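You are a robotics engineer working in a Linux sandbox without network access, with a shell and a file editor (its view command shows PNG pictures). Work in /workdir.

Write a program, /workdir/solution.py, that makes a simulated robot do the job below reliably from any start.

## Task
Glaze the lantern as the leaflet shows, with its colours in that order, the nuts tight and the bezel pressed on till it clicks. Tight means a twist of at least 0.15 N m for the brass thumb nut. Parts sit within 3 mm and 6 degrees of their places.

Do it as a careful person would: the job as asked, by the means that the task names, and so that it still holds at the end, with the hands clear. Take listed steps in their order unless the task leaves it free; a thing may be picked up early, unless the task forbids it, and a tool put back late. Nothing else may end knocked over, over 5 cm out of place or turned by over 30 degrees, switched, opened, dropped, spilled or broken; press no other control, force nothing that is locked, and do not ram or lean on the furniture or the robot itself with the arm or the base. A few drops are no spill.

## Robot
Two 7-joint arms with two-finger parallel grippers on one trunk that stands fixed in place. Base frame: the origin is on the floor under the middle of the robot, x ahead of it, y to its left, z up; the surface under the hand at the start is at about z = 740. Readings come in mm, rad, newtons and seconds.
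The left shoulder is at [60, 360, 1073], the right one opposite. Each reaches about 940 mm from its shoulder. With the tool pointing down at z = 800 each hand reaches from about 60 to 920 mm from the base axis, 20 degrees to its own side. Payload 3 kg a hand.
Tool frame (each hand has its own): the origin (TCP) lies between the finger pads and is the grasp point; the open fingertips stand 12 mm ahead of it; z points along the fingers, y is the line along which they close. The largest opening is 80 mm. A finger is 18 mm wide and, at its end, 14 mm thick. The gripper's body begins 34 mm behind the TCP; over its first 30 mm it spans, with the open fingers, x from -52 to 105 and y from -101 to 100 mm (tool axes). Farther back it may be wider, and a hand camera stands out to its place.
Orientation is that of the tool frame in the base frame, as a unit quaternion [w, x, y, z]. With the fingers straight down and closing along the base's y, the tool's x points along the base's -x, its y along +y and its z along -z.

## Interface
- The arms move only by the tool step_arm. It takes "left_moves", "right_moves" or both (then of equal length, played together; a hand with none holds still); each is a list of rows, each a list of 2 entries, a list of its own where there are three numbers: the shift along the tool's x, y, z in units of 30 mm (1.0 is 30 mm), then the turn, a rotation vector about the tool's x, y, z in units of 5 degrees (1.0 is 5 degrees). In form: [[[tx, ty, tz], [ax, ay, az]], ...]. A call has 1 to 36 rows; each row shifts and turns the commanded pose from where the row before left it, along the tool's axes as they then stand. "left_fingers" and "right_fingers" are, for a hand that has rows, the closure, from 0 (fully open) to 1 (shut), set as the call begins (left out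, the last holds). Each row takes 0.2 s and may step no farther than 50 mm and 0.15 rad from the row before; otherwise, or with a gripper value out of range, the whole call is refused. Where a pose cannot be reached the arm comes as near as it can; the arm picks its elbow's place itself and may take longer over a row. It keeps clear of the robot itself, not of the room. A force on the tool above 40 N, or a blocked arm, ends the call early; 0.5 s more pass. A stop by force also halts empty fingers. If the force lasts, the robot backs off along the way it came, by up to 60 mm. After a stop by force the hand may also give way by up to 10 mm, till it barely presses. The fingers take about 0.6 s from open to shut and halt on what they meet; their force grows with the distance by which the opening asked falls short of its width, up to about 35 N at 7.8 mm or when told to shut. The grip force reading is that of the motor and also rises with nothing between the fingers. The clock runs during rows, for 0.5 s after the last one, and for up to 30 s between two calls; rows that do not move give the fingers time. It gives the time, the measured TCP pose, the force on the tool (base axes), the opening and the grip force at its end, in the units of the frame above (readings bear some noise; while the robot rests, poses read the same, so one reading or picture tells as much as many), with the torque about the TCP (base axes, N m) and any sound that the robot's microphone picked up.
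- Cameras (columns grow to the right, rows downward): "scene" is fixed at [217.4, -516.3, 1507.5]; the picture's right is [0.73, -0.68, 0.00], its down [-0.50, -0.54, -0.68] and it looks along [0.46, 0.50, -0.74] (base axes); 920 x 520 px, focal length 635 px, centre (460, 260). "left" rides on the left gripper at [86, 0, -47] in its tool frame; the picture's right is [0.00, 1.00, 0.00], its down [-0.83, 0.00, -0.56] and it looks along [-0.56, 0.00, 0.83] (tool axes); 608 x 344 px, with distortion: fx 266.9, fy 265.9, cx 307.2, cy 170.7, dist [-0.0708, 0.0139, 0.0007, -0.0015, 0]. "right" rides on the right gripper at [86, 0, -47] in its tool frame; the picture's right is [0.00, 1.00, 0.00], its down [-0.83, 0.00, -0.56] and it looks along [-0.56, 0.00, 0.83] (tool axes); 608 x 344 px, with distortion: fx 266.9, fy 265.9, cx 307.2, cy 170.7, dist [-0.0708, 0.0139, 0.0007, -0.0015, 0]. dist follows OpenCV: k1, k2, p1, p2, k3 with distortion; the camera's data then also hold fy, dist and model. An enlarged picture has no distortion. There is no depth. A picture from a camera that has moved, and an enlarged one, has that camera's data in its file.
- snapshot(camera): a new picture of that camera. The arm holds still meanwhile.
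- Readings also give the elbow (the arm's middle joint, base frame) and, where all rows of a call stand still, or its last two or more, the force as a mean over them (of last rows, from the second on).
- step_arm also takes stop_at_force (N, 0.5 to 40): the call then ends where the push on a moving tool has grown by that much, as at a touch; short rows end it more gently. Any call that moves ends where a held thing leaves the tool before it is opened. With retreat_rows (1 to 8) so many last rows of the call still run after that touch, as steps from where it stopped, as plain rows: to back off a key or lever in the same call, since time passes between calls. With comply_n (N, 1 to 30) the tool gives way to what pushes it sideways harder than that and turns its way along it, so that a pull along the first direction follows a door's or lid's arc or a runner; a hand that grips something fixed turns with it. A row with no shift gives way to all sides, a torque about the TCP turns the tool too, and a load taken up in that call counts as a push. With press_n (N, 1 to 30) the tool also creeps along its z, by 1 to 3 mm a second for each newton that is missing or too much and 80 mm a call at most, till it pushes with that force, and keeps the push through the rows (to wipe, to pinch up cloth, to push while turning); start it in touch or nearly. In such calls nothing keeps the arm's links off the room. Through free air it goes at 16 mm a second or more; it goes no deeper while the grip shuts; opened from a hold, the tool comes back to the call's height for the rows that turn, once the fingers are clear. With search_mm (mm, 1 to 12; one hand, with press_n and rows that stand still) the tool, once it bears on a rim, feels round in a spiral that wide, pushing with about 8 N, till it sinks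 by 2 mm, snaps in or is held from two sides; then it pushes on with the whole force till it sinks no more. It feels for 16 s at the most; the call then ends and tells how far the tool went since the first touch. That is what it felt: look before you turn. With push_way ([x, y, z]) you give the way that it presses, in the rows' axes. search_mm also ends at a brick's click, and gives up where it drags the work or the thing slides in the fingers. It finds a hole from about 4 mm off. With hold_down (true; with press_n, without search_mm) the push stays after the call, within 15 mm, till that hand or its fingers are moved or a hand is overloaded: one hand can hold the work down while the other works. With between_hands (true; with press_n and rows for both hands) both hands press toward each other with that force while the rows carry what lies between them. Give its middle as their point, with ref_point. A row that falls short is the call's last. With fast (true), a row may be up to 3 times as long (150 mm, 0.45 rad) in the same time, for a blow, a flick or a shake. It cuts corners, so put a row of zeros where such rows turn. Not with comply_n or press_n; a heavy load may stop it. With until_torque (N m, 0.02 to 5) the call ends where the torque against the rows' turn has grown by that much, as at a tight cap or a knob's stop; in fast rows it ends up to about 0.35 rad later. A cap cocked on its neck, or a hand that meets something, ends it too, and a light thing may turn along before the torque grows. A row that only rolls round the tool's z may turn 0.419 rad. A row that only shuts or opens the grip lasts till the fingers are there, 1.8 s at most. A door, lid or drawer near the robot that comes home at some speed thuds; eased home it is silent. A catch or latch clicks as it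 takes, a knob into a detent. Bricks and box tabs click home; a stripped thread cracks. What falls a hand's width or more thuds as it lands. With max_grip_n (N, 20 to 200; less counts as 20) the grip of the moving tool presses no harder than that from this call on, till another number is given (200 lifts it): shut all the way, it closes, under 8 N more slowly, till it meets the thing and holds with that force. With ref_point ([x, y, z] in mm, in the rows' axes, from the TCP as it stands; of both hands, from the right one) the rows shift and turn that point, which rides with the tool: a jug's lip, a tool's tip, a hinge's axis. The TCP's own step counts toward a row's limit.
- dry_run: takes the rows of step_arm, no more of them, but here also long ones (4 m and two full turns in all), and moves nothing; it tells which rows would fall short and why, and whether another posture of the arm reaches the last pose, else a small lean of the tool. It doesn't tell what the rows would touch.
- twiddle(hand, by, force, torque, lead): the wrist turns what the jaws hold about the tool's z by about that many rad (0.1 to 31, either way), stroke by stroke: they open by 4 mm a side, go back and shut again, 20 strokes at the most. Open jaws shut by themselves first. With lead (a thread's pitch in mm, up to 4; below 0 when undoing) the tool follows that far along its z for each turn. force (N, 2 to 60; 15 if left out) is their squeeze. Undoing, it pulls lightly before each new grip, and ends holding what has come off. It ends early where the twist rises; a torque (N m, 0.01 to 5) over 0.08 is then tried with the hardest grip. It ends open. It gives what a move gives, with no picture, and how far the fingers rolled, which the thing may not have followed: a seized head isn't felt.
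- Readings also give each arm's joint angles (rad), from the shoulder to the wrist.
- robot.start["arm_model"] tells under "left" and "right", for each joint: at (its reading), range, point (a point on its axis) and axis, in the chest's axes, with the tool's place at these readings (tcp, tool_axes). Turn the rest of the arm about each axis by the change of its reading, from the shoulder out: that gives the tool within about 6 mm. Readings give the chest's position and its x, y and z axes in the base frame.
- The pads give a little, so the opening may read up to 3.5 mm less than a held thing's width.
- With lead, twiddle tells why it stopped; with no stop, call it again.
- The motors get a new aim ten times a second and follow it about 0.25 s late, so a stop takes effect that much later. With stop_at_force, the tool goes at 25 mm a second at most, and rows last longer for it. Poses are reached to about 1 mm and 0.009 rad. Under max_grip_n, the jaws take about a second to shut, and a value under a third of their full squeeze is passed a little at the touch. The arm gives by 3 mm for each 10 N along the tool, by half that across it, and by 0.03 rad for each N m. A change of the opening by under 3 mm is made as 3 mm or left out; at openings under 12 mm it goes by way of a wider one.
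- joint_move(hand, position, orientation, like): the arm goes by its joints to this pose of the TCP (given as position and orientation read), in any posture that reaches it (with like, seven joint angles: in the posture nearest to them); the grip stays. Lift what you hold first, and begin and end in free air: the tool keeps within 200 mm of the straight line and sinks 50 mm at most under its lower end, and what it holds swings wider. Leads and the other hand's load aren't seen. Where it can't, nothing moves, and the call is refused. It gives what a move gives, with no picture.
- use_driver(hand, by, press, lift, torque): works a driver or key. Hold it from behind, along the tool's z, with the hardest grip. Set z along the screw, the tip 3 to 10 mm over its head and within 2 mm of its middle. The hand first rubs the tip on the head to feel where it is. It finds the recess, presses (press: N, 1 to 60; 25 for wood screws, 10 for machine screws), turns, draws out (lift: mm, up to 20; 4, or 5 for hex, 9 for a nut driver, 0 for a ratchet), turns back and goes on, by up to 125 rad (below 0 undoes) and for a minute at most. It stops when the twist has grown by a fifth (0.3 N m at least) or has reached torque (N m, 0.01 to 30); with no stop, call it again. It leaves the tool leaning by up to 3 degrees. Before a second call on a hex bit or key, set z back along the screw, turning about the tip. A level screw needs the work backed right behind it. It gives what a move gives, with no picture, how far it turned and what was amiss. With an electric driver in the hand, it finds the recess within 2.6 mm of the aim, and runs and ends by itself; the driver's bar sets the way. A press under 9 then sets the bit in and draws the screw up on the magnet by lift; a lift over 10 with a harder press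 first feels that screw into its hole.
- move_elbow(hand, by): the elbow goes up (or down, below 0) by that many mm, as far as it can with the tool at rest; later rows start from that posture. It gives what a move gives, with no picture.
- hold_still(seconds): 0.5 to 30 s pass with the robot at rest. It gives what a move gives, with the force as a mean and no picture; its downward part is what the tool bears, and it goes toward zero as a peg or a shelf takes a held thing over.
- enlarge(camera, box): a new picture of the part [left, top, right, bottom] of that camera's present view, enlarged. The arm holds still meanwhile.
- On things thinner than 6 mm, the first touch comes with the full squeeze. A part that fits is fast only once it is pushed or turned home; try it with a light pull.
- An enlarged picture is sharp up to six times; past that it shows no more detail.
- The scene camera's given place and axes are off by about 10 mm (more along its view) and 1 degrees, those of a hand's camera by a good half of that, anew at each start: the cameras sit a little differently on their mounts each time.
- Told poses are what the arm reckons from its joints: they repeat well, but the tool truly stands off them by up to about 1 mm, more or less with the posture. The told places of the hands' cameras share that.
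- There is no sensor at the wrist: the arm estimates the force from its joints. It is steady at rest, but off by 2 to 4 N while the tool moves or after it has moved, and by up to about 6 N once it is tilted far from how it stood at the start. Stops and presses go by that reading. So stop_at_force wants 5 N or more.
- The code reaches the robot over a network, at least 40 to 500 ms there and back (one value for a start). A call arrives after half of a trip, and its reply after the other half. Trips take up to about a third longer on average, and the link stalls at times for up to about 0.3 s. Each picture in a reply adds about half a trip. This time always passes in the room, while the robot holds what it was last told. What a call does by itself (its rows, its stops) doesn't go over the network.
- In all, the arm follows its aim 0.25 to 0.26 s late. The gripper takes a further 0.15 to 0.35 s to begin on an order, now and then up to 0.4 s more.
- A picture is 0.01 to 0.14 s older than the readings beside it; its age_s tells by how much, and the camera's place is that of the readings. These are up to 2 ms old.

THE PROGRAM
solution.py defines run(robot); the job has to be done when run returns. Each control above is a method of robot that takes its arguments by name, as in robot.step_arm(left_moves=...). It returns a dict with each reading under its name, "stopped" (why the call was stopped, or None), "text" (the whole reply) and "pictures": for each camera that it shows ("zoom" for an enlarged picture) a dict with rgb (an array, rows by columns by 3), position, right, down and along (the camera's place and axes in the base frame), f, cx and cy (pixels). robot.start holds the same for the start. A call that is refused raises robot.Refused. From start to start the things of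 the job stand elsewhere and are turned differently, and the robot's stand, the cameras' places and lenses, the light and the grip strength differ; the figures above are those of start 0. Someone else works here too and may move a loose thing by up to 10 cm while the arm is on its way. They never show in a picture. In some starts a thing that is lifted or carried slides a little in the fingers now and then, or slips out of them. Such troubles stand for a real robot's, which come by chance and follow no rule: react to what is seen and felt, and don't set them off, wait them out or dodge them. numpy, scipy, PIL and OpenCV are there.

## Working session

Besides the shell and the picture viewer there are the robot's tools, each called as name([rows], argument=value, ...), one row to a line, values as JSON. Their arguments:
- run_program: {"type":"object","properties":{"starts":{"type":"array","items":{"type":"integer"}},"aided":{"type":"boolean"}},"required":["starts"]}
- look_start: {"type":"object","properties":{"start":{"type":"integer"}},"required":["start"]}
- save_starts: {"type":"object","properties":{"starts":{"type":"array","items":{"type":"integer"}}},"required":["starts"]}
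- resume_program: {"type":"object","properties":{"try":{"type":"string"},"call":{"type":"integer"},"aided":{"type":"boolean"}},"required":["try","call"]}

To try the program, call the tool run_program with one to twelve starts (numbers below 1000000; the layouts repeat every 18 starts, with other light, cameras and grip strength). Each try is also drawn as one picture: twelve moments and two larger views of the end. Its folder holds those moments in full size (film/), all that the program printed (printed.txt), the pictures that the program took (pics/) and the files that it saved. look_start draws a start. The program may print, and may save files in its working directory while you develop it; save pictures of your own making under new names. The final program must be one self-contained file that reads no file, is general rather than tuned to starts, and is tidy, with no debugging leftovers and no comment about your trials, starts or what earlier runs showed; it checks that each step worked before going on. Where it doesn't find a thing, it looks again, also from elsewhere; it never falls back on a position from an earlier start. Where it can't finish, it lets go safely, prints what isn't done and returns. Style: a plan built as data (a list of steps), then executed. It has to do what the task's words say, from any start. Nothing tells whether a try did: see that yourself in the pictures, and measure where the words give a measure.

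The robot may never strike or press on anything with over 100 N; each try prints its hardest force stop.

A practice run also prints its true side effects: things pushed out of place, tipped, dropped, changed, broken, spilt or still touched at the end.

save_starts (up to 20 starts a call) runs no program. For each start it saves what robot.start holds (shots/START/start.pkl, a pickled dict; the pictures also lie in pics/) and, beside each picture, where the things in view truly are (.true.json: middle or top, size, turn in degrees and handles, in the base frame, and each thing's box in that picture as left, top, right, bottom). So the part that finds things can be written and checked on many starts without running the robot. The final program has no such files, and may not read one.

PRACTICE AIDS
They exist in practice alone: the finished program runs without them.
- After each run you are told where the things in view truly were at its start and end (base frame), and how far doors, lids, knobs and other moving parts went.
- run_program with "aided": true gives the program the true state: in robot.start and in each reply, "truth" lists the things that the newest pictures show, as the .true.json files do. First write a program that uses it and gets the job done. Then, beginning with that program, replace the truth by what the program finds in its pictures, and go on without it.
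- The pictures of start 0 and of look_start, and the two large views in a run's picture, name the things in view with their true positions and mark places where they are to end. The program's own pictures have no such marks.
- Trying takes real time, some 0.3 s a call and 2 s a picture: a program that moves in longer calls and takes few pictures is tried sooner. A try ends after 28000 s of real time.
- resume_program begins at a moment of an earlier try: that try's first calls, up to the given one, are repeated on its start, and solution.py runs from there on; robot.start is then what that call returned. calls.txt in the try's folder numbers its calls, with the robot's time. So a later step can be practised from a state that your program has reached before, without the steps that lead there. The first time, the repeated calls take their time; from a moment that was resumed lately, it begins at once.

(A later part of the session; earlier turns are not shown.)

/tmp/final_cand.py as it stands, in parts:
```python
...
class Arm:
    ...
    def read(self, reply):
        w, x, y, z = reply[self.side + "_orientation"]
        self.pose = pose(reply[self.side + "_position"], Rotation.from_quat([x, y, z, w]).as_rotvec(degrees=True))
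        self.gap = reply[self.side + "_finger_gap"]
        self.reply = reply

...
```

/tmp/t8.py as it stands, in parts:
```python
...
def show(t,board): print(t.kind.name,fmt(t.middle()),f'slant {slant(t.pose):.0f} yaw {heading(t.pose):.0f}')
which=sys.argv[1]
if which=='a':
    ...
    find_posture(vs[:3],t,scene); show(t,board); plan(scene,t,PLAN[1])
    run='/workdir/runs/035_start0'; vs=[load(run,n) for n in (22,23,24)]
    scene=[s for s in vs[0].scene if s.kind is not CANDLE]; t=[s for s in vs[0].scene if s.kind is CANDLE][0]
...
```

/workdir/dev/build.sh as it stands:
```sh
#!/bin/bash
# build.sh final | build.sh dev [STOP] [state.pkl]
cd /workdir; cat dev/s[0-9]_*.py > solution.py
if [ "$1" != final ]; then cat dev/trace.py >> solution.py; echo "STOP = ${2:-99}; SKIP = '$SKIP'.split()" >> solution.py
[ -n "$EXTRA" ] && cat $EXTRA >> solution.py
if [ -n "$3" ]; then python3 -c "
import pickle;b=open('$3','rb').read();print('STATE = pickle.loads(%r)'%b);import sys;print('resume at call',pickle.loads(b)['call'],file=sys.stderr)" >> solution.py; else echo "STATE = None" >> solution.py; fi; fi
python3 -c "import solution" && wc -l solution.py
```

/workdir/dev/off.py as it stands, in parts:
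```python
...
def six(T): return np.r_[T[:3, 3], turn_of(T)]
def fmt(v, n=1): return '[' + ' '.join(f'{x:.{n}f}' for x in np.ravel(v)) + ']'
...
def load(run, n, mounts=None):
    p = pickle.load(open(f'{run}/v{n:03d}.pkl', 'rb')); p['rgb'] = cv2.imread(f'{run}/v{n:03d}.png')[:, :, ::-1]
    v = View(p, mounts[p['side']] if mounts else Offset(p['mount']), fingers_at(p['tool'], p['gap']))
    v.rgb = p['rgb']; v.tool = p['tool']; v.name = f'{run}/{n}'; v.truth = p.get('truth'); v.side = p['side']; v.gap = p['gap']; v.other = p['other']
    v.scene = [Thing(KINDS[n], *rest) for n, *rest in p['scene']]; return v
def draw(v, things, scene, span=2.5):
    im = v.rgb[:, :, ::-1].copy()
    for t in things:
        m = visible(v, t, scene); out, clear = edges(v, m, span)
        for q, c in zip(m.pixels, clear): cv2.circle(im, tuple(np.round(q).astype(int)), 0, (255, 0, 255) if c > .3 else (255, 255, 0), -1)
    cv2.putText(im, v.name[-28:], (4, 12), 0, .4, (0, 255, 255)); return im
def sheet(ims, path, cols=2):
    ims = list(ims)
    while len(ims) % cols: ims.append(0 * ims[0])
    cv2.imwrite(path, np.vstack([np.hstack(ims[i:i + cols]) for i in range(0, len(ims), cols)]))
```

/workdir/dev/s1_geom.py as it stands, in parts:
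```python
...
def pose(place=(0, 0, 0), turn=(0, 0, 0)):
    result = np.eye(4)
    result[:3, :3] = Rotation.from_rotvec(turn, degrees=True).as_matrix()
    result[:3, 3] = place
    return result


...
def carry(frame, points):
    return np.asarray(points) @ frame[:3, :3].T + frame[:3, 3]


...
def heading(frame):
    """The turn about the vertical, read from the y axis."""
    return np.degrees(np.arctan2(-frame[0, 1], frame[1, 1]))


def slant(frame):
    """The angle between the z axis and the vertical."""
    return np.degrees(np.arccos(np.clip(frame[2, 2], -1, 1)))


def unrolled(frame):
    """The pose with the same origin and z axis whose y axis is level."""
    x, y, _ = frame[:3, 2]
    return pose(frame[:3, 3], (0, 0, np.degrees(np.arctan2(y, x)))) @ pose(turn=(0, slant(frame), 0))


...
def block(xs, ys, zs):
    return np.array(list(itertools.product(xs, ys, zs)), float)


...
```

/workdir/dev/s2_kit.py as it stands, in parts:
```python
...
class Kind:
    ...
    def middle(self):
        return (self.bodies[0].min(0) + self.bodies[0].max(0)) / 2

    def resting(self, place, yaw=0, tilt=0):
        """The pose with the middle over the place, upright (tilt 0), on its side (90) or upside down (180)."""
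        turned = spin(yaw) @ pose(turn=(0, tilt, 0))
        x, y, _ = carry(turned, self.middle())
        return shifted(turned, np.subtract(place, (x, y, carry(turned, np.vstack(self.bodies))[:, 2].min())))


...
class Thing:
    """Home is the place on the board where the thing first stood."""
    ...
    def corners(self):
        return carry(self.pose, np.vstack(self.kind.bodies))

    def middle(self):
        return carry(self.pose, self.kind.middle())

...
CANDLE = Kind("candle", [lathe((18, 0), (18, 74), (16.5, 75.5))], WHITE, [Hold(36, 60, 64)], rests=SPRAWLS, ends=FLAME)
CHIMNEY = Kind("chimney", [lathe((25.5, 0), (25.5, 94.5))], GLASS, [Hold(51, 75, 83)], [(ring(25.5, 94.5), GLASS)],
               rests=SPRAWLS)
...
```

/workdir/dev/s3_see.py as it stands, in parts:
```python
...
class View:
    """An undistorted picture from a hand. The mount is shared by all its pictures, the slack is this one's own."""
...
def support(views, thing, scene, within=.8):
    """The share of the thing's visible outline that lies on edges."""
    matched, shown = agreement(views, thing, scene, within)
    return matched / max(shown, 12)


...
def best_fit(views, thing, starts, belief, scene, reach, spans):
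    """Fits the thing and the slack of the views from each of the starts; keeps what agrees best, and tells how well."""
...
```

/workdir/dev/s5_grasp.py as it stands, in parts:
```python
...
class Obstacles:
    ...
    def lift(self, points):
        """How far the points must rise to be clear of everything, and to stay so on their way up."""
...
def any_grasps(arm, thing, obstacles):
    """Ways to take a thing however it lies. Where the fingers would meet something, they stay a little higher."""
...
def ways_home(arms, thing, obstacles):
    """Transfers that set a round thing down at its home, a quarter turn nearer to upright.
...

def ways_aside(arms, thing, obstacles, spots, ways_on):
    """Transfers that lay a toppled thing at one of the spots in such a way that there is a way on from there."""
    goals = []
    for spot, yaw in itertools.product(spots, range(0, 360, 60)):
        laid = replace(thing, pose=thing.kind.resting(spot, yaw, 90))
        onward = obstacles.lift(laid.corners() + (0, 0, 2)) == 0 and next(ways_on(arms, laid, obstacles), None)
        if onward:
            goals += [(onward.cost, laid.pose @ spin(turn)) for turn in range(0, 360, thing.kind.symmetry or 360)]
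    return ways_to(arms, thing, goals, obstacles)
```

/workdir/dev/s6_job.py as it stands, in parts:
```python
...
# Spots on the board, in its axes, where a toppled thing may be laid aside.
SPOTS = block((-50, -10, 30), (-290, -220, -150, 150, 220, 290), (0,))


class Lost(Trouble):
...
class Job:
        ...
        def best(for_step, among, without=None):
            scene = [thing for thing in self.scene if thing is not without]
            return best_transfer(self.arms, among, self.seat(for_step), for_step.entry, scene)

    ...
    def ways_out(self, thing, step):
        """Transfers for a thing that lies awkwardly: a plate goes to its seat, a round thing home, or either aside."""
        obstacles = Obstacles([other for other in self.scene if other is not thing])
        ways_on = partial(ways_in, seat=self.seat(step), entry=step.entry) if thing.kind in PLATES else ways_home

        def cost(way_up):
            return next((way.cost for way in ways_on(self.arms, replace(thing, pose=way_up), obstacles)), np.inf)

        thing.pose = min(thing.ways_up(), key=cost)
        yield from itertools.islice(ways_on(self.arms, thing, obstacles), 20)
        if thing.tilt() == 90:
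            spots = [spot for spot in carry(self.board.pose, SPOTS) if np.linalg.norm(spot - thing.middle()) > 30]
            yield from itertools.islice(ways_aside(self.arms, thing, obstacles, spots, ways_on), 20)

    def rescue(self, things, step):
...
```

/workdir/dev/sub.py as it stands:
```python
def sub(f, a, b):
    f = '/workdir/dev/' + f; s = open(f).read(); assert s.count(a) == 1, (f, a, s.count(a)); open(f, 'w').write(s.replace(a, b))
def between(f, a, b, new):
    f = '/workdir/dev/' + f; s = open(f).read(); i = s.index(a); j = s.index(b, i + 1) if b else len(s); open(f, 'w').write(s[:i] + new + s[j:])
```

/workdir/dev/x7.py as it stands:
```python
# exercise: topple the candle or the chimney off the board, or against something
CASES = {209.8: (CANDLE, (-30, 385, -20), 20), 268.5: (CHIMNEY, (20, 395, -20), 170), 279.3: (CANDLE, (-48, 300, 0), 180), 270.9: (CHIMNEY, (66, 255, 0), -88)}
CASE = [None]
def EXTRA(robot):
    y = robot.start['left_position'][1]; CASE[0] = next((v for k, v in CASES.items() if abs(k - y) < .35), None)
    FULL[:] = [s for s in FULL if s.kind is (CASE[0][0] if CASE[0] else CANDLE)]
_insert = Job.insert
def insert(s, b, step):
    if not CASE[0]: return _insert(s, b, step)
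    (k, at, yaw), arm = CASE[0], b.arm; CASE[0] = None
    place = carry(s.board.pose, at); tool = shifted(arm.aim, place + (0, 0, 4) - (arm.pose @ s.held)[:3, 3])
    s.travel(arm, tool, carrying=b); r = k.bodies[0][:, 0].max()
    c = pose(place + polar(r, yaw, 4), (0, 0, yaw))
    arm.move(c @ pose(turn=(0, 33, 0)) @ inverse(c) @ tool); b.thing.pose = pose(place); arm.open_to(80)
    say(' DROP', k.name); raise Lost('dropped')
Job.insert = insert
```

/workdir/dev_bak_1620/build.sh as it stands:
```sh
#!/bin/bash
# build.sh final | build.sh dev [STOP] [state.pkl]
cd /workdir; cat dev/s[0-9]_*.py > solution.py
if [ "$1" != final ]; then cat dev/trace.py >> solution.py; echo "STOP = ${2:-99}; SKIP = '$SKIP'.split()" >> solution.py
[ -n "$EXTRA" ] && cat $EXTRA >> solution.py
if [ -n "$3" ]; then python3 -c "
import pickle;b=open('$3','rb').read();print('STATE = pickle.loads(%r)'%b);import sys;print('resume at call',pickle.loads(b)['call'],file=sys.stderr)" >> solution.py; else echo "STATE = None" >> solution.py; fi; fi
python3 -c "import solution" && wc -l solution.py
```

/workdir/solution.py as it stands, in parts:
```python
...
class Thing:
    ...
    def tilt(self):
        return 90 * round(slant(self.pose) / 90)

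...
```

```bash
cd /workdir; cat > /tmp/t9.py <<'EOF'
exec(open('/tmp/t8.py').read().split("which=sys.argv")[0])
run='/workdir/runs/035_start0'; v=load(run,22)
scene=[s for s in v.scene if s.kind is not CANDLE]; t=[s for s in v.scene if s.kind is CANDLE][0]
t.pose=CANDLE.resting((781.6,274.3,739.8),12,90); print(t.home)
arms=Arm(Rob,'left'),Arm(Rob,'right'); ob=Obstacles(scene)
print('grasps',[(round(w.cost),round(w.grasp[2,3])) for w in any_grasps(arms[0],t,ob)])
for spot in carry(scene[1].pose,SPOTS):
    row=[]
    for yaw in range(0,360,60):
        laid=replace(t,pose=t.kind.resting(spot,yaw,90)); l=ob.lift(laid.corners()+(0,0,2))
        w=l==0 and next(ways_home(arms,laid,ob),None); row.append(round(w.cost) if w else ('x' if l else '-'))
    print(fmt(spot-scene[1].pose[:3,3],0),row)
EOF
cat > /tmp/t10.py <<'EOF'
exec(open('/tmp/t8.py').read().split("which=sys.argv")[0])
ref=load('/workdir/runs/035_start1022',19); scene=[s for s in ref.scene if s.kind is not CANDLE]; board=scene[1]
def ld(n):
    p=json.load(open(f'/workdir/runs/034_start1022/pics/{n:03d}_zoom.json')); p['rgb']=cv2.imread(f'/workdir/runs/034_start1022/pics/{n:03d}_zoom.png')[:,:,::-1]
    v=View(p,ref.mount,[]); v.rgb=p['rgb']; v.name=str(n); return v
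cl=[ld(n) for n in (69,71,74)]; m=CANDLE.middle(); P=CANDLE.resting((711.3,210.6,758.7),32,90)
print(fmt(six(ref.mount.pose),2), ref.side, fmt(board.pose[:3,3]))
for turn in block((-15,0,15),(-22,0,22),(0,)):
    t=Thing(CANDLE,P); s=best_fit(cl,t,[P@pose(m,turn)@pose(-m)],partial(askew,shift=10,turn=15),scene,16,(8,6,4,3,2,1.2,1)); print(turn,round(s,2),round(support(cl,t,scene,1.5),2),fmt(t.middle()),round(slant(t.pose)),round(heading(unrolled(t.pose))))
    if not turn.any() or s>best[0] if 'best' in dir() else True: best=(s,t)
sheet([draw(v,[best[1]],scene) for v in cl],'/tmp/a.png')
EOF
(timeout 200 python3 /tmp/t9.py > /tmp/a.txt 2>&1 &  timeout 200 python3 /tmp/t10.py > /tmp/b.txt 2>&1; wait); cat /tmp/a.txt /tmp/b.txt
```

```text
[748.63804992 199.91213441 760.92492763]
grasps [(46, 13), (52, 13), (58, 13), (64, 13), (52, 13), (47, 13), (60, 13), (65, 14), (52, 26), (58, 27), (64, 26), (52, 26), (60, 27), (65, 28), (64, 46)]
[-49 -290 0] ['x', 'x', '-', 'x', 'x', 27]
[-49 -220 0] ['x', 'x', 'x', 'x', 'x', 'x']
[-50 -150 0] ['-', '-', '-', 27, '-', 27]
[-50 150 0] ['-', 'x', '-', '-', 'x', '-']
[-51 220 0] ['x', '-', 'x', 'x', '-', 'x']
[-51 290 0] ['-', '-', '-', '-', '-', '-']
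[-9 -290 0] ['x', 'x', 'x', 'x', 'x', 'x']
[-9 -220 0] ['x', 'x', 'x', 'x', 'x', 'x']
[-10 -150 0] ['x', 'x', 'x', 'x', 'x', 'x']
[-10 150 0] ['-', 'x', 'x', '-', 'x', 'x']
[-11 220 0] ['-', 'x', '-', '-', 'x', 'x']
[-11 290 0] ['-', '-', '-', 54, '-', '-']
[31 -290 0] ['x', 'x', 'x', 'x', 'x', 'x']
[31 -220 0] ['x', 'x', 'x', 'x', 'x', 'x']
[30 -150 0] ['-', 'x', 'x', '-', 'x', 'x']
[30 150 0] ['x', 'x', '-', 'x', 'x', '-']
[29 220 0] ['x', 'x', 'x', 'x', 'x', 'x']
[29 290 0] ['x', '-', 'x', 'x', 23, 'x']
[-0.95 0.58 8.60 -0.26 -0.16 0.12] right [770.5 -50.6 758.6]
[-15. -22.   0.] 0.21 0.35 [704.5 211.2 779.5] 72 50
[-15.   0.   0.] 0.21 0.36 [704.3 211.6 783.5] 76 41
[-15.  22.   0.] 0.29 0.45 [699.7 216.7 787.0] 101 26
[  0. -22.   0.] 0.18 0.38 [700.5 218.6 785.9] 79 21
[0. 0. 0.] 0.15 0.36 [700.4 218.3 786.3] 81 21
[ 0. 22.  0.] 0.17 0.38 [700.4 218.3 786.1] 81 21
[ 15. -22.   0.] 0.18 0.35 [700.5 218.7 785.9] 80 20
[15.  0.  0.] 0.35 0.48 [700.2 217.1 788.1] 101 26
[15. 22.  0.] 0.26 0.41 [701.7 215.0 787.4] 98 28
```

View /tmp/a.png

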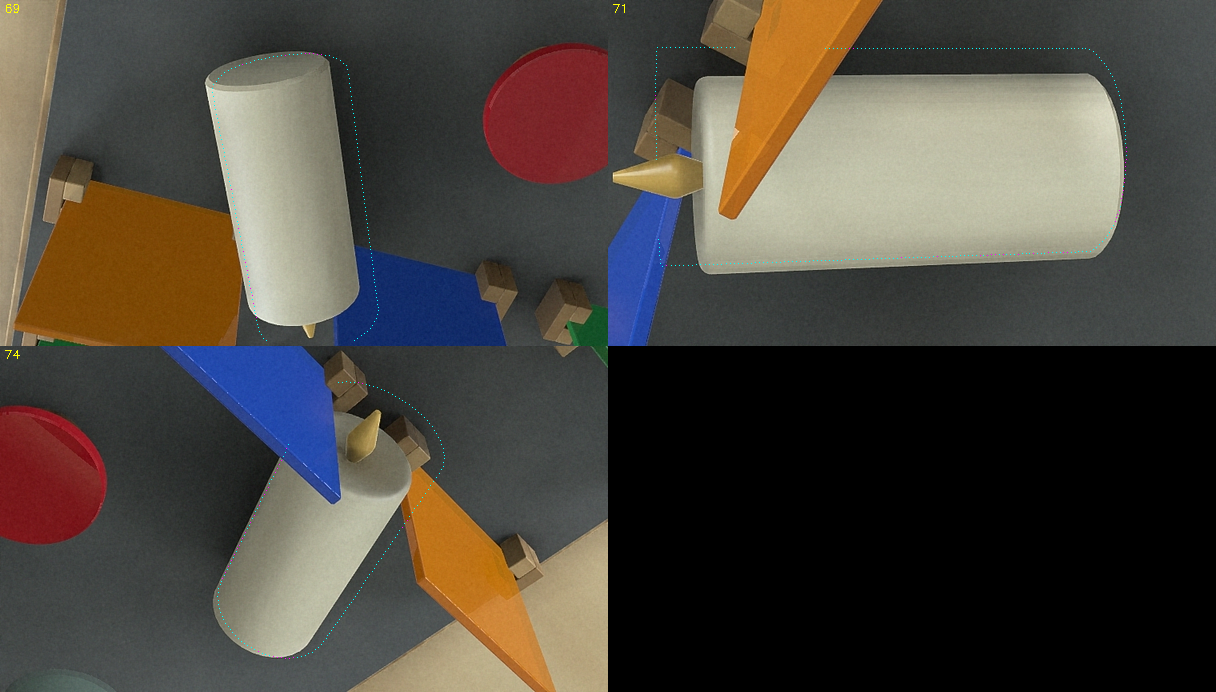

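```bash
cd /workdir; cat > /tmp/ed4.py <<'EOF'
exec(open('/workdir/dev/sub.py').read())
sub('s5_grasp.py', 'def ways_aside(arms, thing, obstacles, spots, ways_on):', 'def ways_aside(arms, thing, obstacles, spots, yaws, ways_on):')
sub('s5_grasp.py', 'itertools.product(spots, range(0, 360, 60)):', 'itertools.product(spots, yaws):')
sub('s6_job.py', '''        if thing.tilt() == 90:
            spots = [spot for spot in carry(self.board.pose, SPOTS) if np.linalg.norm(spot - thing.middle()) > 30]
            yield from itertools.islice(ways_aside(self.arms, thing, obstacles, spots, ways_on), 20)
''', '''        if thing.tilt() != 90:
            return
        for places, yaw in itertools.product((SPOTS, FURTHER_SPOTS), (0, 30)):
            spots = [spot for spot in carry(self.board.pose, places) if np.linalg.norm(spot - thing.middle()) > 30]
            yield from itertools.islice(ways_aside(self.arms, thing, obstacles, spots, range(yaw, 360, 60), ways_on), 20)
''')
sub('s6_job.py', '''(-290, -220, -150, 150, 220, 290), (0,))
''', '''(-290, -220, -150, 150, 220, 290), (0,))
FURTHER_SPOTS = block((-35, 10, 50), (-185, -130, 130, 185, 255, 315), (0,))
''')
EOF
python3 /tmp/ed4.py; dev/build.sh final; awk 'length>120{print FILENAME": "FNR}' solution.py
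sed -i "s#ref=load('/workdir/runs/035_start1022',19)#ref=load('/workdir/runs/035_start1022',18)#" /tmp/t8.py /tmp/t10.py
(timeout 250 python3 /tmp/t8.py a > /tmp/a.txt 2>&1 &  timeout 250 python3 /tmp/t8.py b > /tmp/b.txt 2>&1; wait); cat /tmp/a.txt /tmp/b.txt
```

```text
1705 solution.py
solution.py: 1429
chimney [841.2 94.0 800.4] slant 90 yaw 98
chimney [840.3 95.6 800.8] slant 90 yaw -83
  way left cost 61 grip z 82 roll 22.0 lift 0.5 pick y-83 t-0 -> slant 90 at [28 337] t0 15s downhill [0.0 -0.0 -0.0]
  way left cost 56 grip z 82 roll 22.0 lift 0.5 pick y-83 t-0 -> slant 90 at [-61 274] t0 32s downhill [0.0 -0.0 -0.0]
  done 32s
candle [781.6 274.3 757.8] slant 90 yaw 12
  way left cost 115 grip z 28 roll 0.0 lift 11.6 pick y180 t10 -> slant 90 at [28 282] t10 61s downhill [0.0 0.0 -0.0]
  way left cost 116 grip z 14 roll 0.0 lift 11.6 pick y180 t10 -> slant 90 at [-55 282] t10 61s downhill [0.0 0.0 -0.0]
  done 61s
0 90
candle [705.9 217.2 778.1] slant 90 yaw 30
candle [705.1 219.7 783.4] slant 79 yaw -154
0.4789351309784188
  way left cost 106 grip z 30 roll 0 lift 10.5 pick y-154 t0 -> slant 90 at [27 290] t-11 20s downhill [4.3 2.1 -0.0]
  way left cost 111 grip z 48 roll -22.0 lift 0.0 pick y21 t-1 -> slant 90 at [27 290] t11 20s downhill [4.3 2.1 -0.0]
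  done 20s
```

View /tmp/a.png

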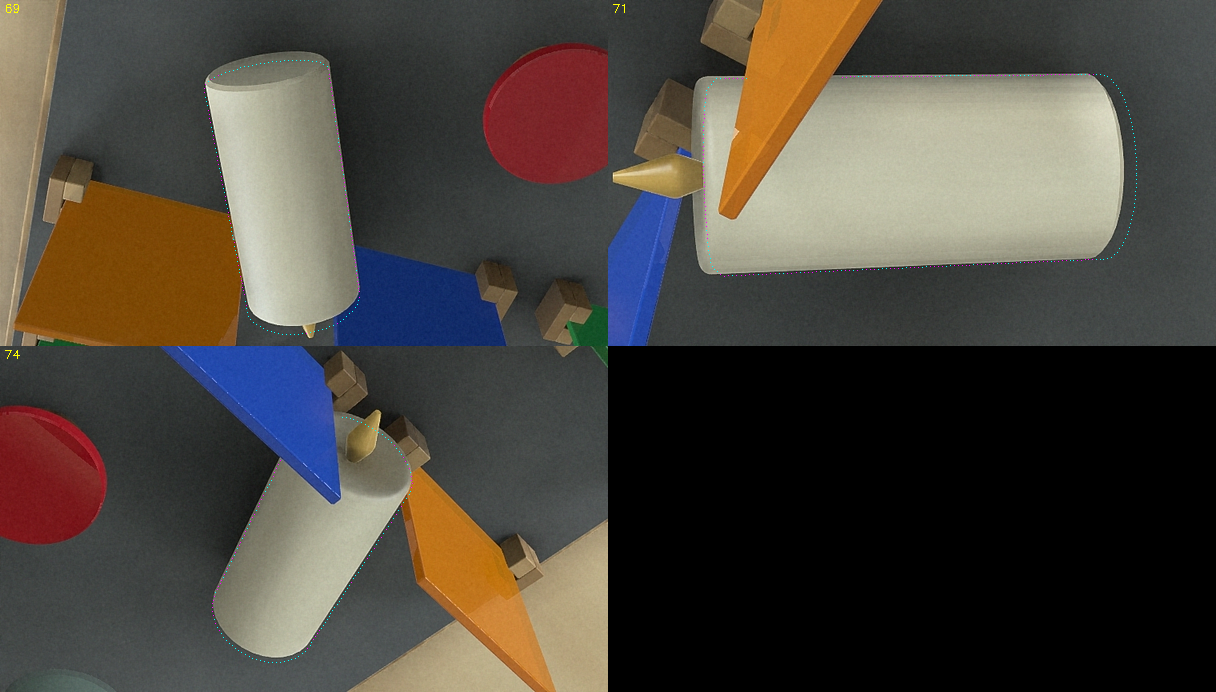

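```bash
cd /workdir; cat > /tmp/ed5.py <<'EOF'
exec(open('/workdir/dev/sub.py').read())
sub('s6_job.py', '''        for places, yaw in itertools.product((SPOTS, FURTHER_SPOTS), (0, 30)):''', '''        for places, yaws in itertools.product((SPOTS, FURTHER_SPOTS), (range(0, 360, 60), range(30, 360, 60))):''')
sub('s6_job.py', 'spots, range(yaw, 360, 60), ways_on), 20)', 'spots, yaws, ways_on), 20)')
sub('x7.py', "279.3: (CANDLE, (-48, 300, 0), 180), ", "170.9: (CHIMNEY, (74, 312, 0), -90), ")
EOF
python3 /tmp/ed5.py; EXTRA=dev/x7.py dev/build.sh dev
```

```text
1856 solution.py
```

run_program(starts=[0,7,8], aided=true)

```text
start 0: the program ran to its end; ended at 312 s after 130 calls; force stops 0; side effects: none; picture: runs/036_start0/film.png
truly, at the start (base frame, mm): battery candle middle [750.0, 200.0, 805.0], turned 0.0 degrees; glass chimney middle [842.0, 180.0, 807.0], turned 0.0 degrees; orange lantern pane middle [670.0, 205.0, 795.0], turned -90.0 degrees; leaded frieze middle [670.0, -405.0, 775.0], turned -90.0 degrees; green lantern pane middle [670.0, 25.0, 795.0], turned -90.0 degrees; leaded frieze middle [670.0, -225.0, 775.0], turned -90.0 degrees; blue lantern pane middle [670.0, 115.0, 795.0], turned -90.0 degrees; leaded frieze middle [670.0, -315.0, 775.0], turned -90.0 degrees; orange lantern pane middle [605.0, 115.0, 795.0], turned -90.0 degrees; leaded frieze middle [605.0, -315.0, 775.0], turned -90.0 degrees; green lantern pane middle [605.0, 205.0, 795.0], turned -90.0 degrees; leaded frieze middle [605.0, -405.0, 775.0], turned -90.0 degrees; blue lantern pane middle [605.0, 25.0, 795.0], turned -90.0 degrees; leaded frieze middle [605.0, -225.0, 775.0], turned -90.0 degrees; lantern roof middle [798.0, -345.0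, 779.0], turned -90.0 degrees; red glass roundel middle [750.0, 100.0, 780.0], turned 0.0 degrees
truly, at the end (base frame, mm): battery candle middle [770.0, -100.0, 819.0], turned -47.0 degrees; glass chimney middle [842.0, 180.0, 807.0], turned 0.0 degrees; orange lantern pane middle [670.0, 205.0, 795.0], turned -90.0 degrees; leaded frieze middle [670.0, -405.0, 775.0], turned -90.0 degrees; green lantern pane middle [670.0, 25.0, 795.0], turned -90.0 degrees; leaded frieze middle [670.0, -225.0, 775.0], turned -90.0 degrees; blue lantern pane middle [670.0, 115.0, 795.0], turned -90.0 degrees; leaded frieze middle [670.0, -315.0, 775.0], turned -90.0 degrees; orange lantern pane middle [605.0, 115.0, 795.0], turned -90.0 degrees; leaded frieze middle [605.0, -315.0, 775.0], turned -90.0 degrees; green lantern pane middle [605.0, 205.0, 795.0], turned -90.0 degrees; leaded frieze middle [605.0, -405.0, 775.0], turned -90.0 degrees; blue lantern pane middle [605.0, 25.0, 795.0], turned -90.0 degrees; leaded frieze middle [605.0, -225.0, 775.0], turned -90.0 degrees; lantern roof middle [798.0, -345.0, 779.0], turned -90.0 degrees; red glass roundel middle [750.0, 100.0, 780.0], turned 0.0 degrees
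The lantern is glazed.

start 7: the program ran to its end; ended at 575 s after 156 calls; force stops 0; side effects: none; picture: runs/036_start7/film.png
truly, at the start (base frame, mm): battery candle middle [750.0, 200.0, 805.0], turned 0.0 degrees; glass chimney middle [842.0, 180.0, 807.0], turned 0.0 degrees; orange lantern pane middle [670.0, 205.0, 795.0], turned -90.0 degrees; leaded frieze middle [670.0, -405.0, 775.0], turned -90.0 degrees; green lantern pane middle [670.0, 25.0, 795.0], turned -90.0 degrees; leaded frieze middle [670.0, -225.0, 775.0], turned -90.0 degrees; blue lantern pane middle [670.0, 115.0, 795.0], turned -90.0 degrees; leaded frieze middle [670.0, -315.0, 775.0], turned -90.0 degrees; orange lantern pane middle [605.0, 115.0, 795.0], turned -90.0 degrees; leaded frieze middle [605.0, -315.0, 775.0], turned -90.0 degrees; green lantern pane middle [605.0, 205.0, 795.0], turned -90.0 degrees; leaded frieze middle [605.0, -405.0, 775.0], turned -90.0 degrees; blue lantern pane middle [605.0, 25.0, 795.0], turned -90.0 degrees; leaded frieze middle [605.0, -225.0, 775.0], turned -90.0 degrees; lantern roof middle [798.0, -345.0, 779.0], turned -90.0 degrees; red glass roundel middle [750.0, 100.0, 780.0], turned 0.0 degrees
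truly, at the end (base frame, mm): battery candle middle [747.0, 307.0, 758.0], turned 14.0 degrees; glass chimney middle [771.0, 198.0, 786.0], turned 161.0 degrees; orange lantern pane middle [670.0, 205.0, 795.0], turned -90.0 degrees; leaded frieze middle [670.0, -405.0, 775.0], turned -90.0 degrees; green lantern pane middle [670.0, 25.0, 795.0], turned -90.0 degrees; leaded frieze middle [670.0, -225.0, 775.0], turned -90.0 degrees; blue lantern pane middle [670.0, 115.0, 795.0], turned -90.0 degrees; leaded frieze middle [670.0, -315.0, 775.0], turned -90.0 degrees; orange lantern pane middle [605.0, 115.0, 795.0], turned -90.0 degrees; leaded frieze middle [605.0, -315.0, 775.0], turned -90.0 degrees; green lantern pane middle [605.0, 205.0, 795.0], turned -90.0 degrees; leaded frieze middle [605.0, -405.0, 775.0], turned -90.0 degrees; blue lantern pane middle [605.0, 25.0, 795.0], turned -90.0 degrees; leaded frieze middle [605.0, -225.0, 775.0], turned -90.0 degrees; lantern roof middle [798.0, -345.0, 779.0], turned -90.0 degrees; red glass roundel middle [750.0, 100.0, 780.0], turned 0.0 degrees
Stopped: no chimney was found that can be brought to its seat. Not fitted: chimney.

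start 8: the program ran to its end; ended at 344 s after 133 calls; force stops 0; side effects: none; picture: runs/036_start8/film.png
truly, at the start (base frame, mm): battery candle middle [750.0, 50.0, 805.0], turned 0.0 degrees; glass chimney middle [842.0, 30.0, 807.0], turned 0.0 degrees; orange lantern pane middle [670.0, 55.0, 795.0], turned -90.0 degrees; leaded frieze middle [670.0, -555.0, 775.0], turned -90.0 degrees; green lantern pane middle [670.0, -125.0, 795.0], turned -90.0 degrees; leaded frieze middle [670.0, -375.0, 775.0], turned -90.0 degrees; blue lantern pane middle [670.0, -35.0, 795.0], turned -90.0 degrees; leaded frieze middle [670.0, -465.0, 775.0], turned -90.0 degrees; orange lantern pane middle [605.0, -35.0, 795.0], turned -90.0 degrees; leaded frieze middle [605.0, -465.0, 775.0], turned -90.0 degrees; green lantern pane middle [605.0, 55.0, 795.0], turned -90.0 degrees; leaded frieze middle [605.0, -555.0, 775.0], turned -90.0 degrees; blue lantern pane middle [605.0, -125.0, 795.0], turned -90.0 degrees; leaded frieze middle [605.0, -375.0, 775.0], turned -90.0 degrees; lantern roof middle [798.0, -495.0, 779.0], turned -90.0 degrees; red glass roundel middle [750.0, -50.0, 780.0], turned 0.0 degrees
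truly, at the end (base frame, mm): battery candle middle [749.0, 50.0, 805.0], turned 0.0 degrees; glass chimney middle [770.0, -250.0, 821.0], turned -57.0 degrees; orange lantern pane middle [670.0, 55.0, 795.0], turned -90.0 degrees; leaded frieze middle [670.0, -555.0, 775.0], turned -90.0 degrees; green lantern pane middle [670.0, -125.0, 795.0], turned -90.0 degrees; leaded frieze middle [670.0, -375.0, 775.0], turned -90.0 degrees; blue lantern pane middle [670.0, -35.0, 795.0], turned -90.0 degrees; leaded frieze middle [670.0, -465.0, 775.0], turned -90.0 degrees; orange lantern pane middle [605.0, -35.0, 795.0], turned -90.0 degrees; leaded frieze middle [605.0, -465.0, 775.0], turned -90.0 degrees; green lantern pane middle [605.0, 55.0, 795.0], turned -90.0 degrees; leaded frieze middle [605.0, -555.0, 775.0], turned -90.0 degrees; blue lantern pane middle [605.0, -125.0, 795.0], turned -90.0 degrees; leaded frieze middle [605.0, -375.0, 775.0], turned -90.0 degrees; lantern roof middle [798.0, -495.0, 779.0], turned -90.0 degrees; red glass roundel middle [716.0, -60.0, 762.0], turned 10.0 degrees
The lantern is glazed.
```

```bash
cd /workdir; for s in 0 7 8; do echo "--- $s"; grep -v "^ *[0-9]*    \.[mg] . [0-9]* ok\|   sup\|elbow" runs/036_start$s/log.txt | tail -n +15 | cut -c1-100,200-330 | head -42; done
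```

```text
--- 0
 113  DROP candle
 116  LOOK 
 129  found [] wall 272
 129  found [] wall 275
 129  found candle wall 278 [-29 369]0/1.00/0.68
 147  POSTURE candle [22, 23, 24] tilt 90 yaw 12 at [8.1 376.1 -0.9] [0.67 0.68 0.65 0.64 0.64 0.66 0.0 0.5] tilt 90
 147    dry l True 
 147  RESCUE 38s False
 147 == 0 turn candle left cost 116 w36 tilt 90 -> 90 hand y-180 t0 -> y-12 t-0 to [26 290] call 62
 181    .F l 5 ok [788.3 278.1 773.0] y-180 e [0.2 -0.5 -0.5] 0.4 F [0 -2 0] Tz 0.07 Tt 0.07 gap 54.
 184  pick d [0.1 -0.0 0.9 0.0 0.0 -0.0] true-est [0.8 -0.2 0.6] tilt 90
 193    .F l 9 ok [749.8 191.5 793.4] y-12 e [0.2 -0.7 2.0] 0.2 F [-3 -1 4] Tz 0.09 Tt 0.09 gap 33.3
 197  LOOK 
 203  found [] wall 403
 203  found candle wall 410 [24 278]0/0.95/0.75
 224  POSTURE candle [29, 30, 31] tilt 90 yaw 168 at [-12.6 285.2 19.0] [0.66 0.68 0.70 0.74 0.76 0.5 0.9 0.6] tilt 90
 224    dry l True 
 224  RESCUE 8s False
 224 == 0 turn candle left cost 59 w36 tilt 90 -> 0 hand y-12 t30 -> y90 t-60 to [-22 300] call 87
 237    .F l 5 ok [746.0 187.4 784.1] y-12 e [-0.2 -0.2 -0.2] 0.3 F [-1 -2 -1] Tz 0.15 Tt 0.08 gap 5
 240  pick d [0.3 0.4 -0.1 0.0 -0.0 0.0] true-est [0.4 1.3 0.9] tilt 90
 249    .F l 9 ok [747.9 207.8 810.1] y90 e [-0.5 0.2 1.0] 0.1 F [-1 -3 4] Tz 0.21 Tt 0.03 gap 35.0 
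 253  LOOK 
 262  found candle wall 512 [-24 300]0/0.99/0.73
 274  POSTURE candle [36, 37, 38] tilt 0 yaw 0 at [-23.9 299.5 39.3] [0.73 0.71 0.72 0.73 0.76 0.73 1 0.1]
 274 == 0 candle -0 left cost 12 w36 tilt 30 drop 2.2 stroke 0 from [-24 300] call 110 wall 532
 286    .F l 5 ok [745.1 200.0 832.6] y-60 e [-0.2 -0.2 -0.7] 0.2 F [0 -1 -1] Tz 0.19 Tt 0.14 gap 53
 289  pick d [-0.1 -1.3 0.3 -0.0 0.0 0.0] true-est [0.8 1.4 -0.2]
 296  hover v41 sup 0.55 d [-0.0 0.5 -0.1 1.2 -0.1 0.1] base d [-0.5 -1.7 0.4 -0.2] at [769.6 -101.3
 300    .F l 6 ok [769.8 -99.4 849.2] y-60 e [0.3 -0.2 0.0] 0.2 F [-1 -2 -1] Tz 0.38 Tt 0.34 gap 35.
 303  check v43 sup 0.52 d [-0.0 -0.1 1.3 -0.0 -0.0 0.0] base d [-0.1 0.1 -0.1 0.2] at [769.6 -101.1
 312 END wall 601
--- 7
 121  DROP chimney
 123  LOOK 
 136  found [] wall 283
 136  found [] wall 289
 136  found [] wall 293
 136  found chimney wall 298 [78 147]0/0.90/0.36
 165  POSTURE chimney [22, 23, 24] tilt 90 yaw -85 at [68.6 194.2 44.1] [0.07 0.47 0.29 0.51 0.47 0. tilt 89
 165    dry l True 
 165  RESCUE 24s False
 165 == 0 turn chimney left cost 99 w51 tilt 90 -> 90 hand y-73 t10 -> y72 t10 to [-35 249] call 62
 187    .F l 5 ok [836.1 109.2 819.6] y-73 e [-0.7 0.3 0.1] 0.1 F [-1 0 0] Tz 0.12 Tt 0.09 gap 68.9 
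 190  pick d [-1.7 -0.7 0.4 -0.0 -0.0 0.0] true-est [0.7 1.4 -0.1] tilt 89
 201    .F l 9 NO [754.8 175.6 807.2] y72 e [0.4 0.5 5.2] 0.2 F [0 1 0] Tz 0.03 Tt 0.05 gap 49.2 j [
 205  LOOK 
 213  found [] wall 430
 213  found [] wall 437
 213  found [] wall 444
 213  found [] wall 449
 240  found [] wall 484
 240  found [] wall 489
 240  found [] wall 494
 240  found [] wall 498
 279  found [] wall 549
 279  found [] wall 570
 279  found [] wall 587
 279  found [] wall 602
 332  found [] wall 677
 332  found [] wall 705
 332  found [] wall 725
 332  found [] wall 743
 385  found [] wall 809
 385  found [] wall 827
 385  found [] wall 843
 385  found [] wall 857
 433  found [] wall 911
 433  found [] wall 930
 433  found [] wall 942
 433  found [] wall 957
 488  found [] wall 1034
 488  found [] wall 1060
 488  found [] wall 1084
 488  found [] wall 1102
--- 8
 121  DROP chimney
 123  LOOK 
 137  found [] wall 287
 137  found chimney wall 294 [-5 212]-0/0.95/0.36
 157  POSTURE chimney [22, 23, 24] tilt 90 yaw -110 at [10.4 255.7 26.8] [0.15 0.47 0.25 0.49 0.50 0.4] tilt 90
 177    dry r True 
 177  RESCUE 31s False
 177 == 0 turn chimney right cost 43 w51 tilt 90 -> 90 hand y70 t0 -> y-0 t-0 to [37 -150] call 63
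 185    .F r 5 ok [766.3 -29.6 796.8] y71 e [-0.8 -0.5 0.0] 0.1 F [1 2 2] Tz 0.09 Tt 0.09 gap 68.6 j
 188  pick d [0.6 -0.7 2.6 -0.2 0.0 -0.0] true-est [1.4 1.4 -0.8] tilt 90
 195    .F r 9 ok [723.8 -398.9 797.4] y0 e [0.3 0.9 2.3] 0.5 F [-1 1 4] Tz 0.12 Tt 0.12 gap 49.7 j 
 199  LOOK 
 206  found [] wall 424
 206  found chimney wall 432 [-54 -149]-0/0.69/0.39
 228  POSTURE chimney [29, 30, 31] tilt 90 yaw -178 at [-8.5 -146.8 27.0] [0.12 0.43 0.14 0.44 0.44 .6] tilt 90
 228    dry r True 
 228  RESCUE 9s False
 228 == 0 turn chimney right cost 27 w51 tilt 90 -> 0 hand y-178 t-30 -> y60 t60 to [73 279] call 87
 248    .F r 5 ok [724.2 -398.0 791.1] y-178 e [0.3 0.3 0.2] 0.2 F [1 1 2] Tz 0.11 Tt 0.13 gap 69.4 
 251  pick d [0.1 0.8 -0.0 0.1 0.0 -0.0] true-est [0.9 1.3 -0.5] tilt 90
 263    .F r 10 ok [840.4 25.6 845.4] y60 e [0.4 0.3 0.0] 0.2 F [3 -1 4] Tz 0.55 Tt 0.30 gap 49.9 j 
 268  LOOK 
 283  found chimney wall 567 [75 281]-0/0.90/0.50
 296  POSTURE chimney [36, 37, 38] tilt 0 yaw 0 at [74.9 281.3 48.9] [0.15 0.60 0.08 0.59 0.60 0.07 
 296 == 0 chimney -0 right cost 9 w51 tilt 35 drop 0.0 stroke 0 from [75 281] call 114 wall 590
 313    .F r 5 ok [840.9 29.3 848.5] y30 e [-0.1 -0.2 -0.0] 0.2 F [0 1 2] Tz 0.27 Tt 0.31 gap 68.9 j
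 316  pick d [-0.9 -0.5 -0.6 0.0 0.0 -0.0] true-est [1.4 0.0 -0.9]
 323  hover v41 sup 0.44 d [-0.9 0.0 0.3 -0.7 0.4 -0.1] base d [-1.1 -0.3 -0.0 0.0] at [768.5 -250.1
 331    .F r 24 ok [768.8 -253.9 862.4] y59 e [0.9 -0.8 3.2] 0.4 F [-0 3 6] Tz 0.33 Tt 0.27 gap 50.6
 335  check v43 sup 0.60 d [-0.2 -0.7 1.4 0.0 -0.0 0.0] base d [0.3 -0.1 0.5 -0.1] at [768.7 -250.2 
 344 END wall 677
```

```bash
cd /workdir; awk '$1>=186 && $1<=213' runs/036_start7/log.txt | cut -c1-260; python3 - <<'EOF'
import cv2,numpy as np,glob
r='/workdir/runs/036_start7/'
ims=[cv2.imread(r+f'v{n:03d}.png') for n in (22,25,26,27)]
fs=sorted(glob.glob(r+'film/*')); print(fs)
ims+=[cv2.resize(cv2.imread(f),(608,ims[0].shape[0])) for f in fs[3:5]]
cv2.imwrite('/tmp/a.png',np.vstack([np.hstack(ims[i:i+2]) for i in (0,2,4)]))
EOF
```

```text
 187    .F l 5 ok [836.1 109.2 819.6] y-73 e [-0.7 0.3 0.1] 0.1 F [-1 0 0] Tz 0.12 Tt 0.09 gap 68.9 j [0.3 1.2 -0.0] 
 189    .g l 1 ok [836.3 109.3 820.0] y-73 e [-0.5 0.4 0.5] 0.0 F [-1 -0 1] Tz 0.08 Tt 0.06 gap 49.2 j [0.3 1.2 -0.0] 
 190    .m l 3 ok [836.6 108.6 839.3] y-73 e [-0.2 -0.3 -0.2] 0.1 F [-0 0 -2] Tz 0.00 Tt -0.01 gap 49.2 j [0.3 1.2 -0.0] 
 190  pick d [-1.7 -0.7 0.4 -0.0 -0.0 0.0] true-est [0.7 1.4 -0.1] tilt 89
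 197    .m l 26 ok [754.2 175.1 827.6] y72 e [-0.2 0.0 -0.4] 0.3 F [2 2 -1] Tz -0.07 Tt -0.07 gap 49.2 j [0.7 0.9 -0.6] 
 198    elbow l [0.7 0.9 -0.6 1.5 0.4 0.9 1.4] [0.6 0.9 -0.4 1.5 0.1 0.8 1.5] [0.0 -0.1 0.4]
 201    .F l 9 NO [754.8 175.6 807.2] y72 e [0.4 0.5 5.2] 0.2 F [0 1 0] Tz 0.03 Tt 0.05 gap 49.2 j [0.6 0.9 -0.3] row 9 (left hand): the force on the tool changed by as much as was asked; the c
 202    .m l 1 ok [754.8 175.5 807.2] y72 e [0.0 -0.1 -0.3] 0.0 F [1 1 1] Tz 0.03 Tt 0.05 gap 49.2 j [0.6 0.9 -0.3] 
 203    .g l 1 ok [754.4 175.3 807.3] y72 e [-0.4 -0.3 -0.2] 0.5 F [0 0 1] Tz -0.01 Tt 0.01 gap 59.3 j [0.6 0.9 -0.3] 
 205    .m l 5 ok [753.8 175.4 881.5] y72 e [-1.0 -0.2 0.0] 0.5 F [0 -0 -0] Tz -0.10 Tt -0.09 gap 59.3 j [0.6 0.8 -0.4] 
 205  LOOK 
 207    .m l 9 ok [662.4 143.0 1012.8] y26 e [-1.6 -1.0 -0.2] 0.4 F [1 0 -1] Tz -0.01 Tt -0.01 gap 0.0 j [0.5 0.3 -0.2] 
 210    .m l 8 ok [663.0 233.5 1013.2] y-24 e [0.1 0.2 0.2] 0.2 F [1 1 0] Tz 0.08 Tt 0.08 gap 0.0 j [0.3 0.3 -0.2] 
 213    .m l 8 ok [730.6 291.7 1012.4] y-74 e [-0.0 0.1 -0.6] 0.5 F [0 0 -0] Tz 0.00 Tt 0.00 gap 0.0 j [0.2 0.4 -0.1] 
 213  found [] wall 430
 213  found [] wall 437
 213  found [] wall 444
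 213  found [] wall 449
['/workdir/runs/036_start7/film/00_0s.png', '/workdir/runs/036_start7/film/01_31s.png', '/workdir/runs/036_start7/film/02_47s.png', '/workdir/runs/036_start7/film/03_69s.png', '/workdir/runs/036_start7/film/04_115s.png', '/workdir/runs/036_start7/film/05_156s.png', '/workdir/runs/036_start7/film/06_179s.png', '/workdir/runs/036_start7/film/07_213s.png', '/workdir/runs/036_start7/film/08_276s.png', '/workdir/runs/036_start7/film/09_366s.png', '/workdir/runs/036_start7/film/10_467s.png', '/workdir/runs/036_start7/film/11_575s.png']
```

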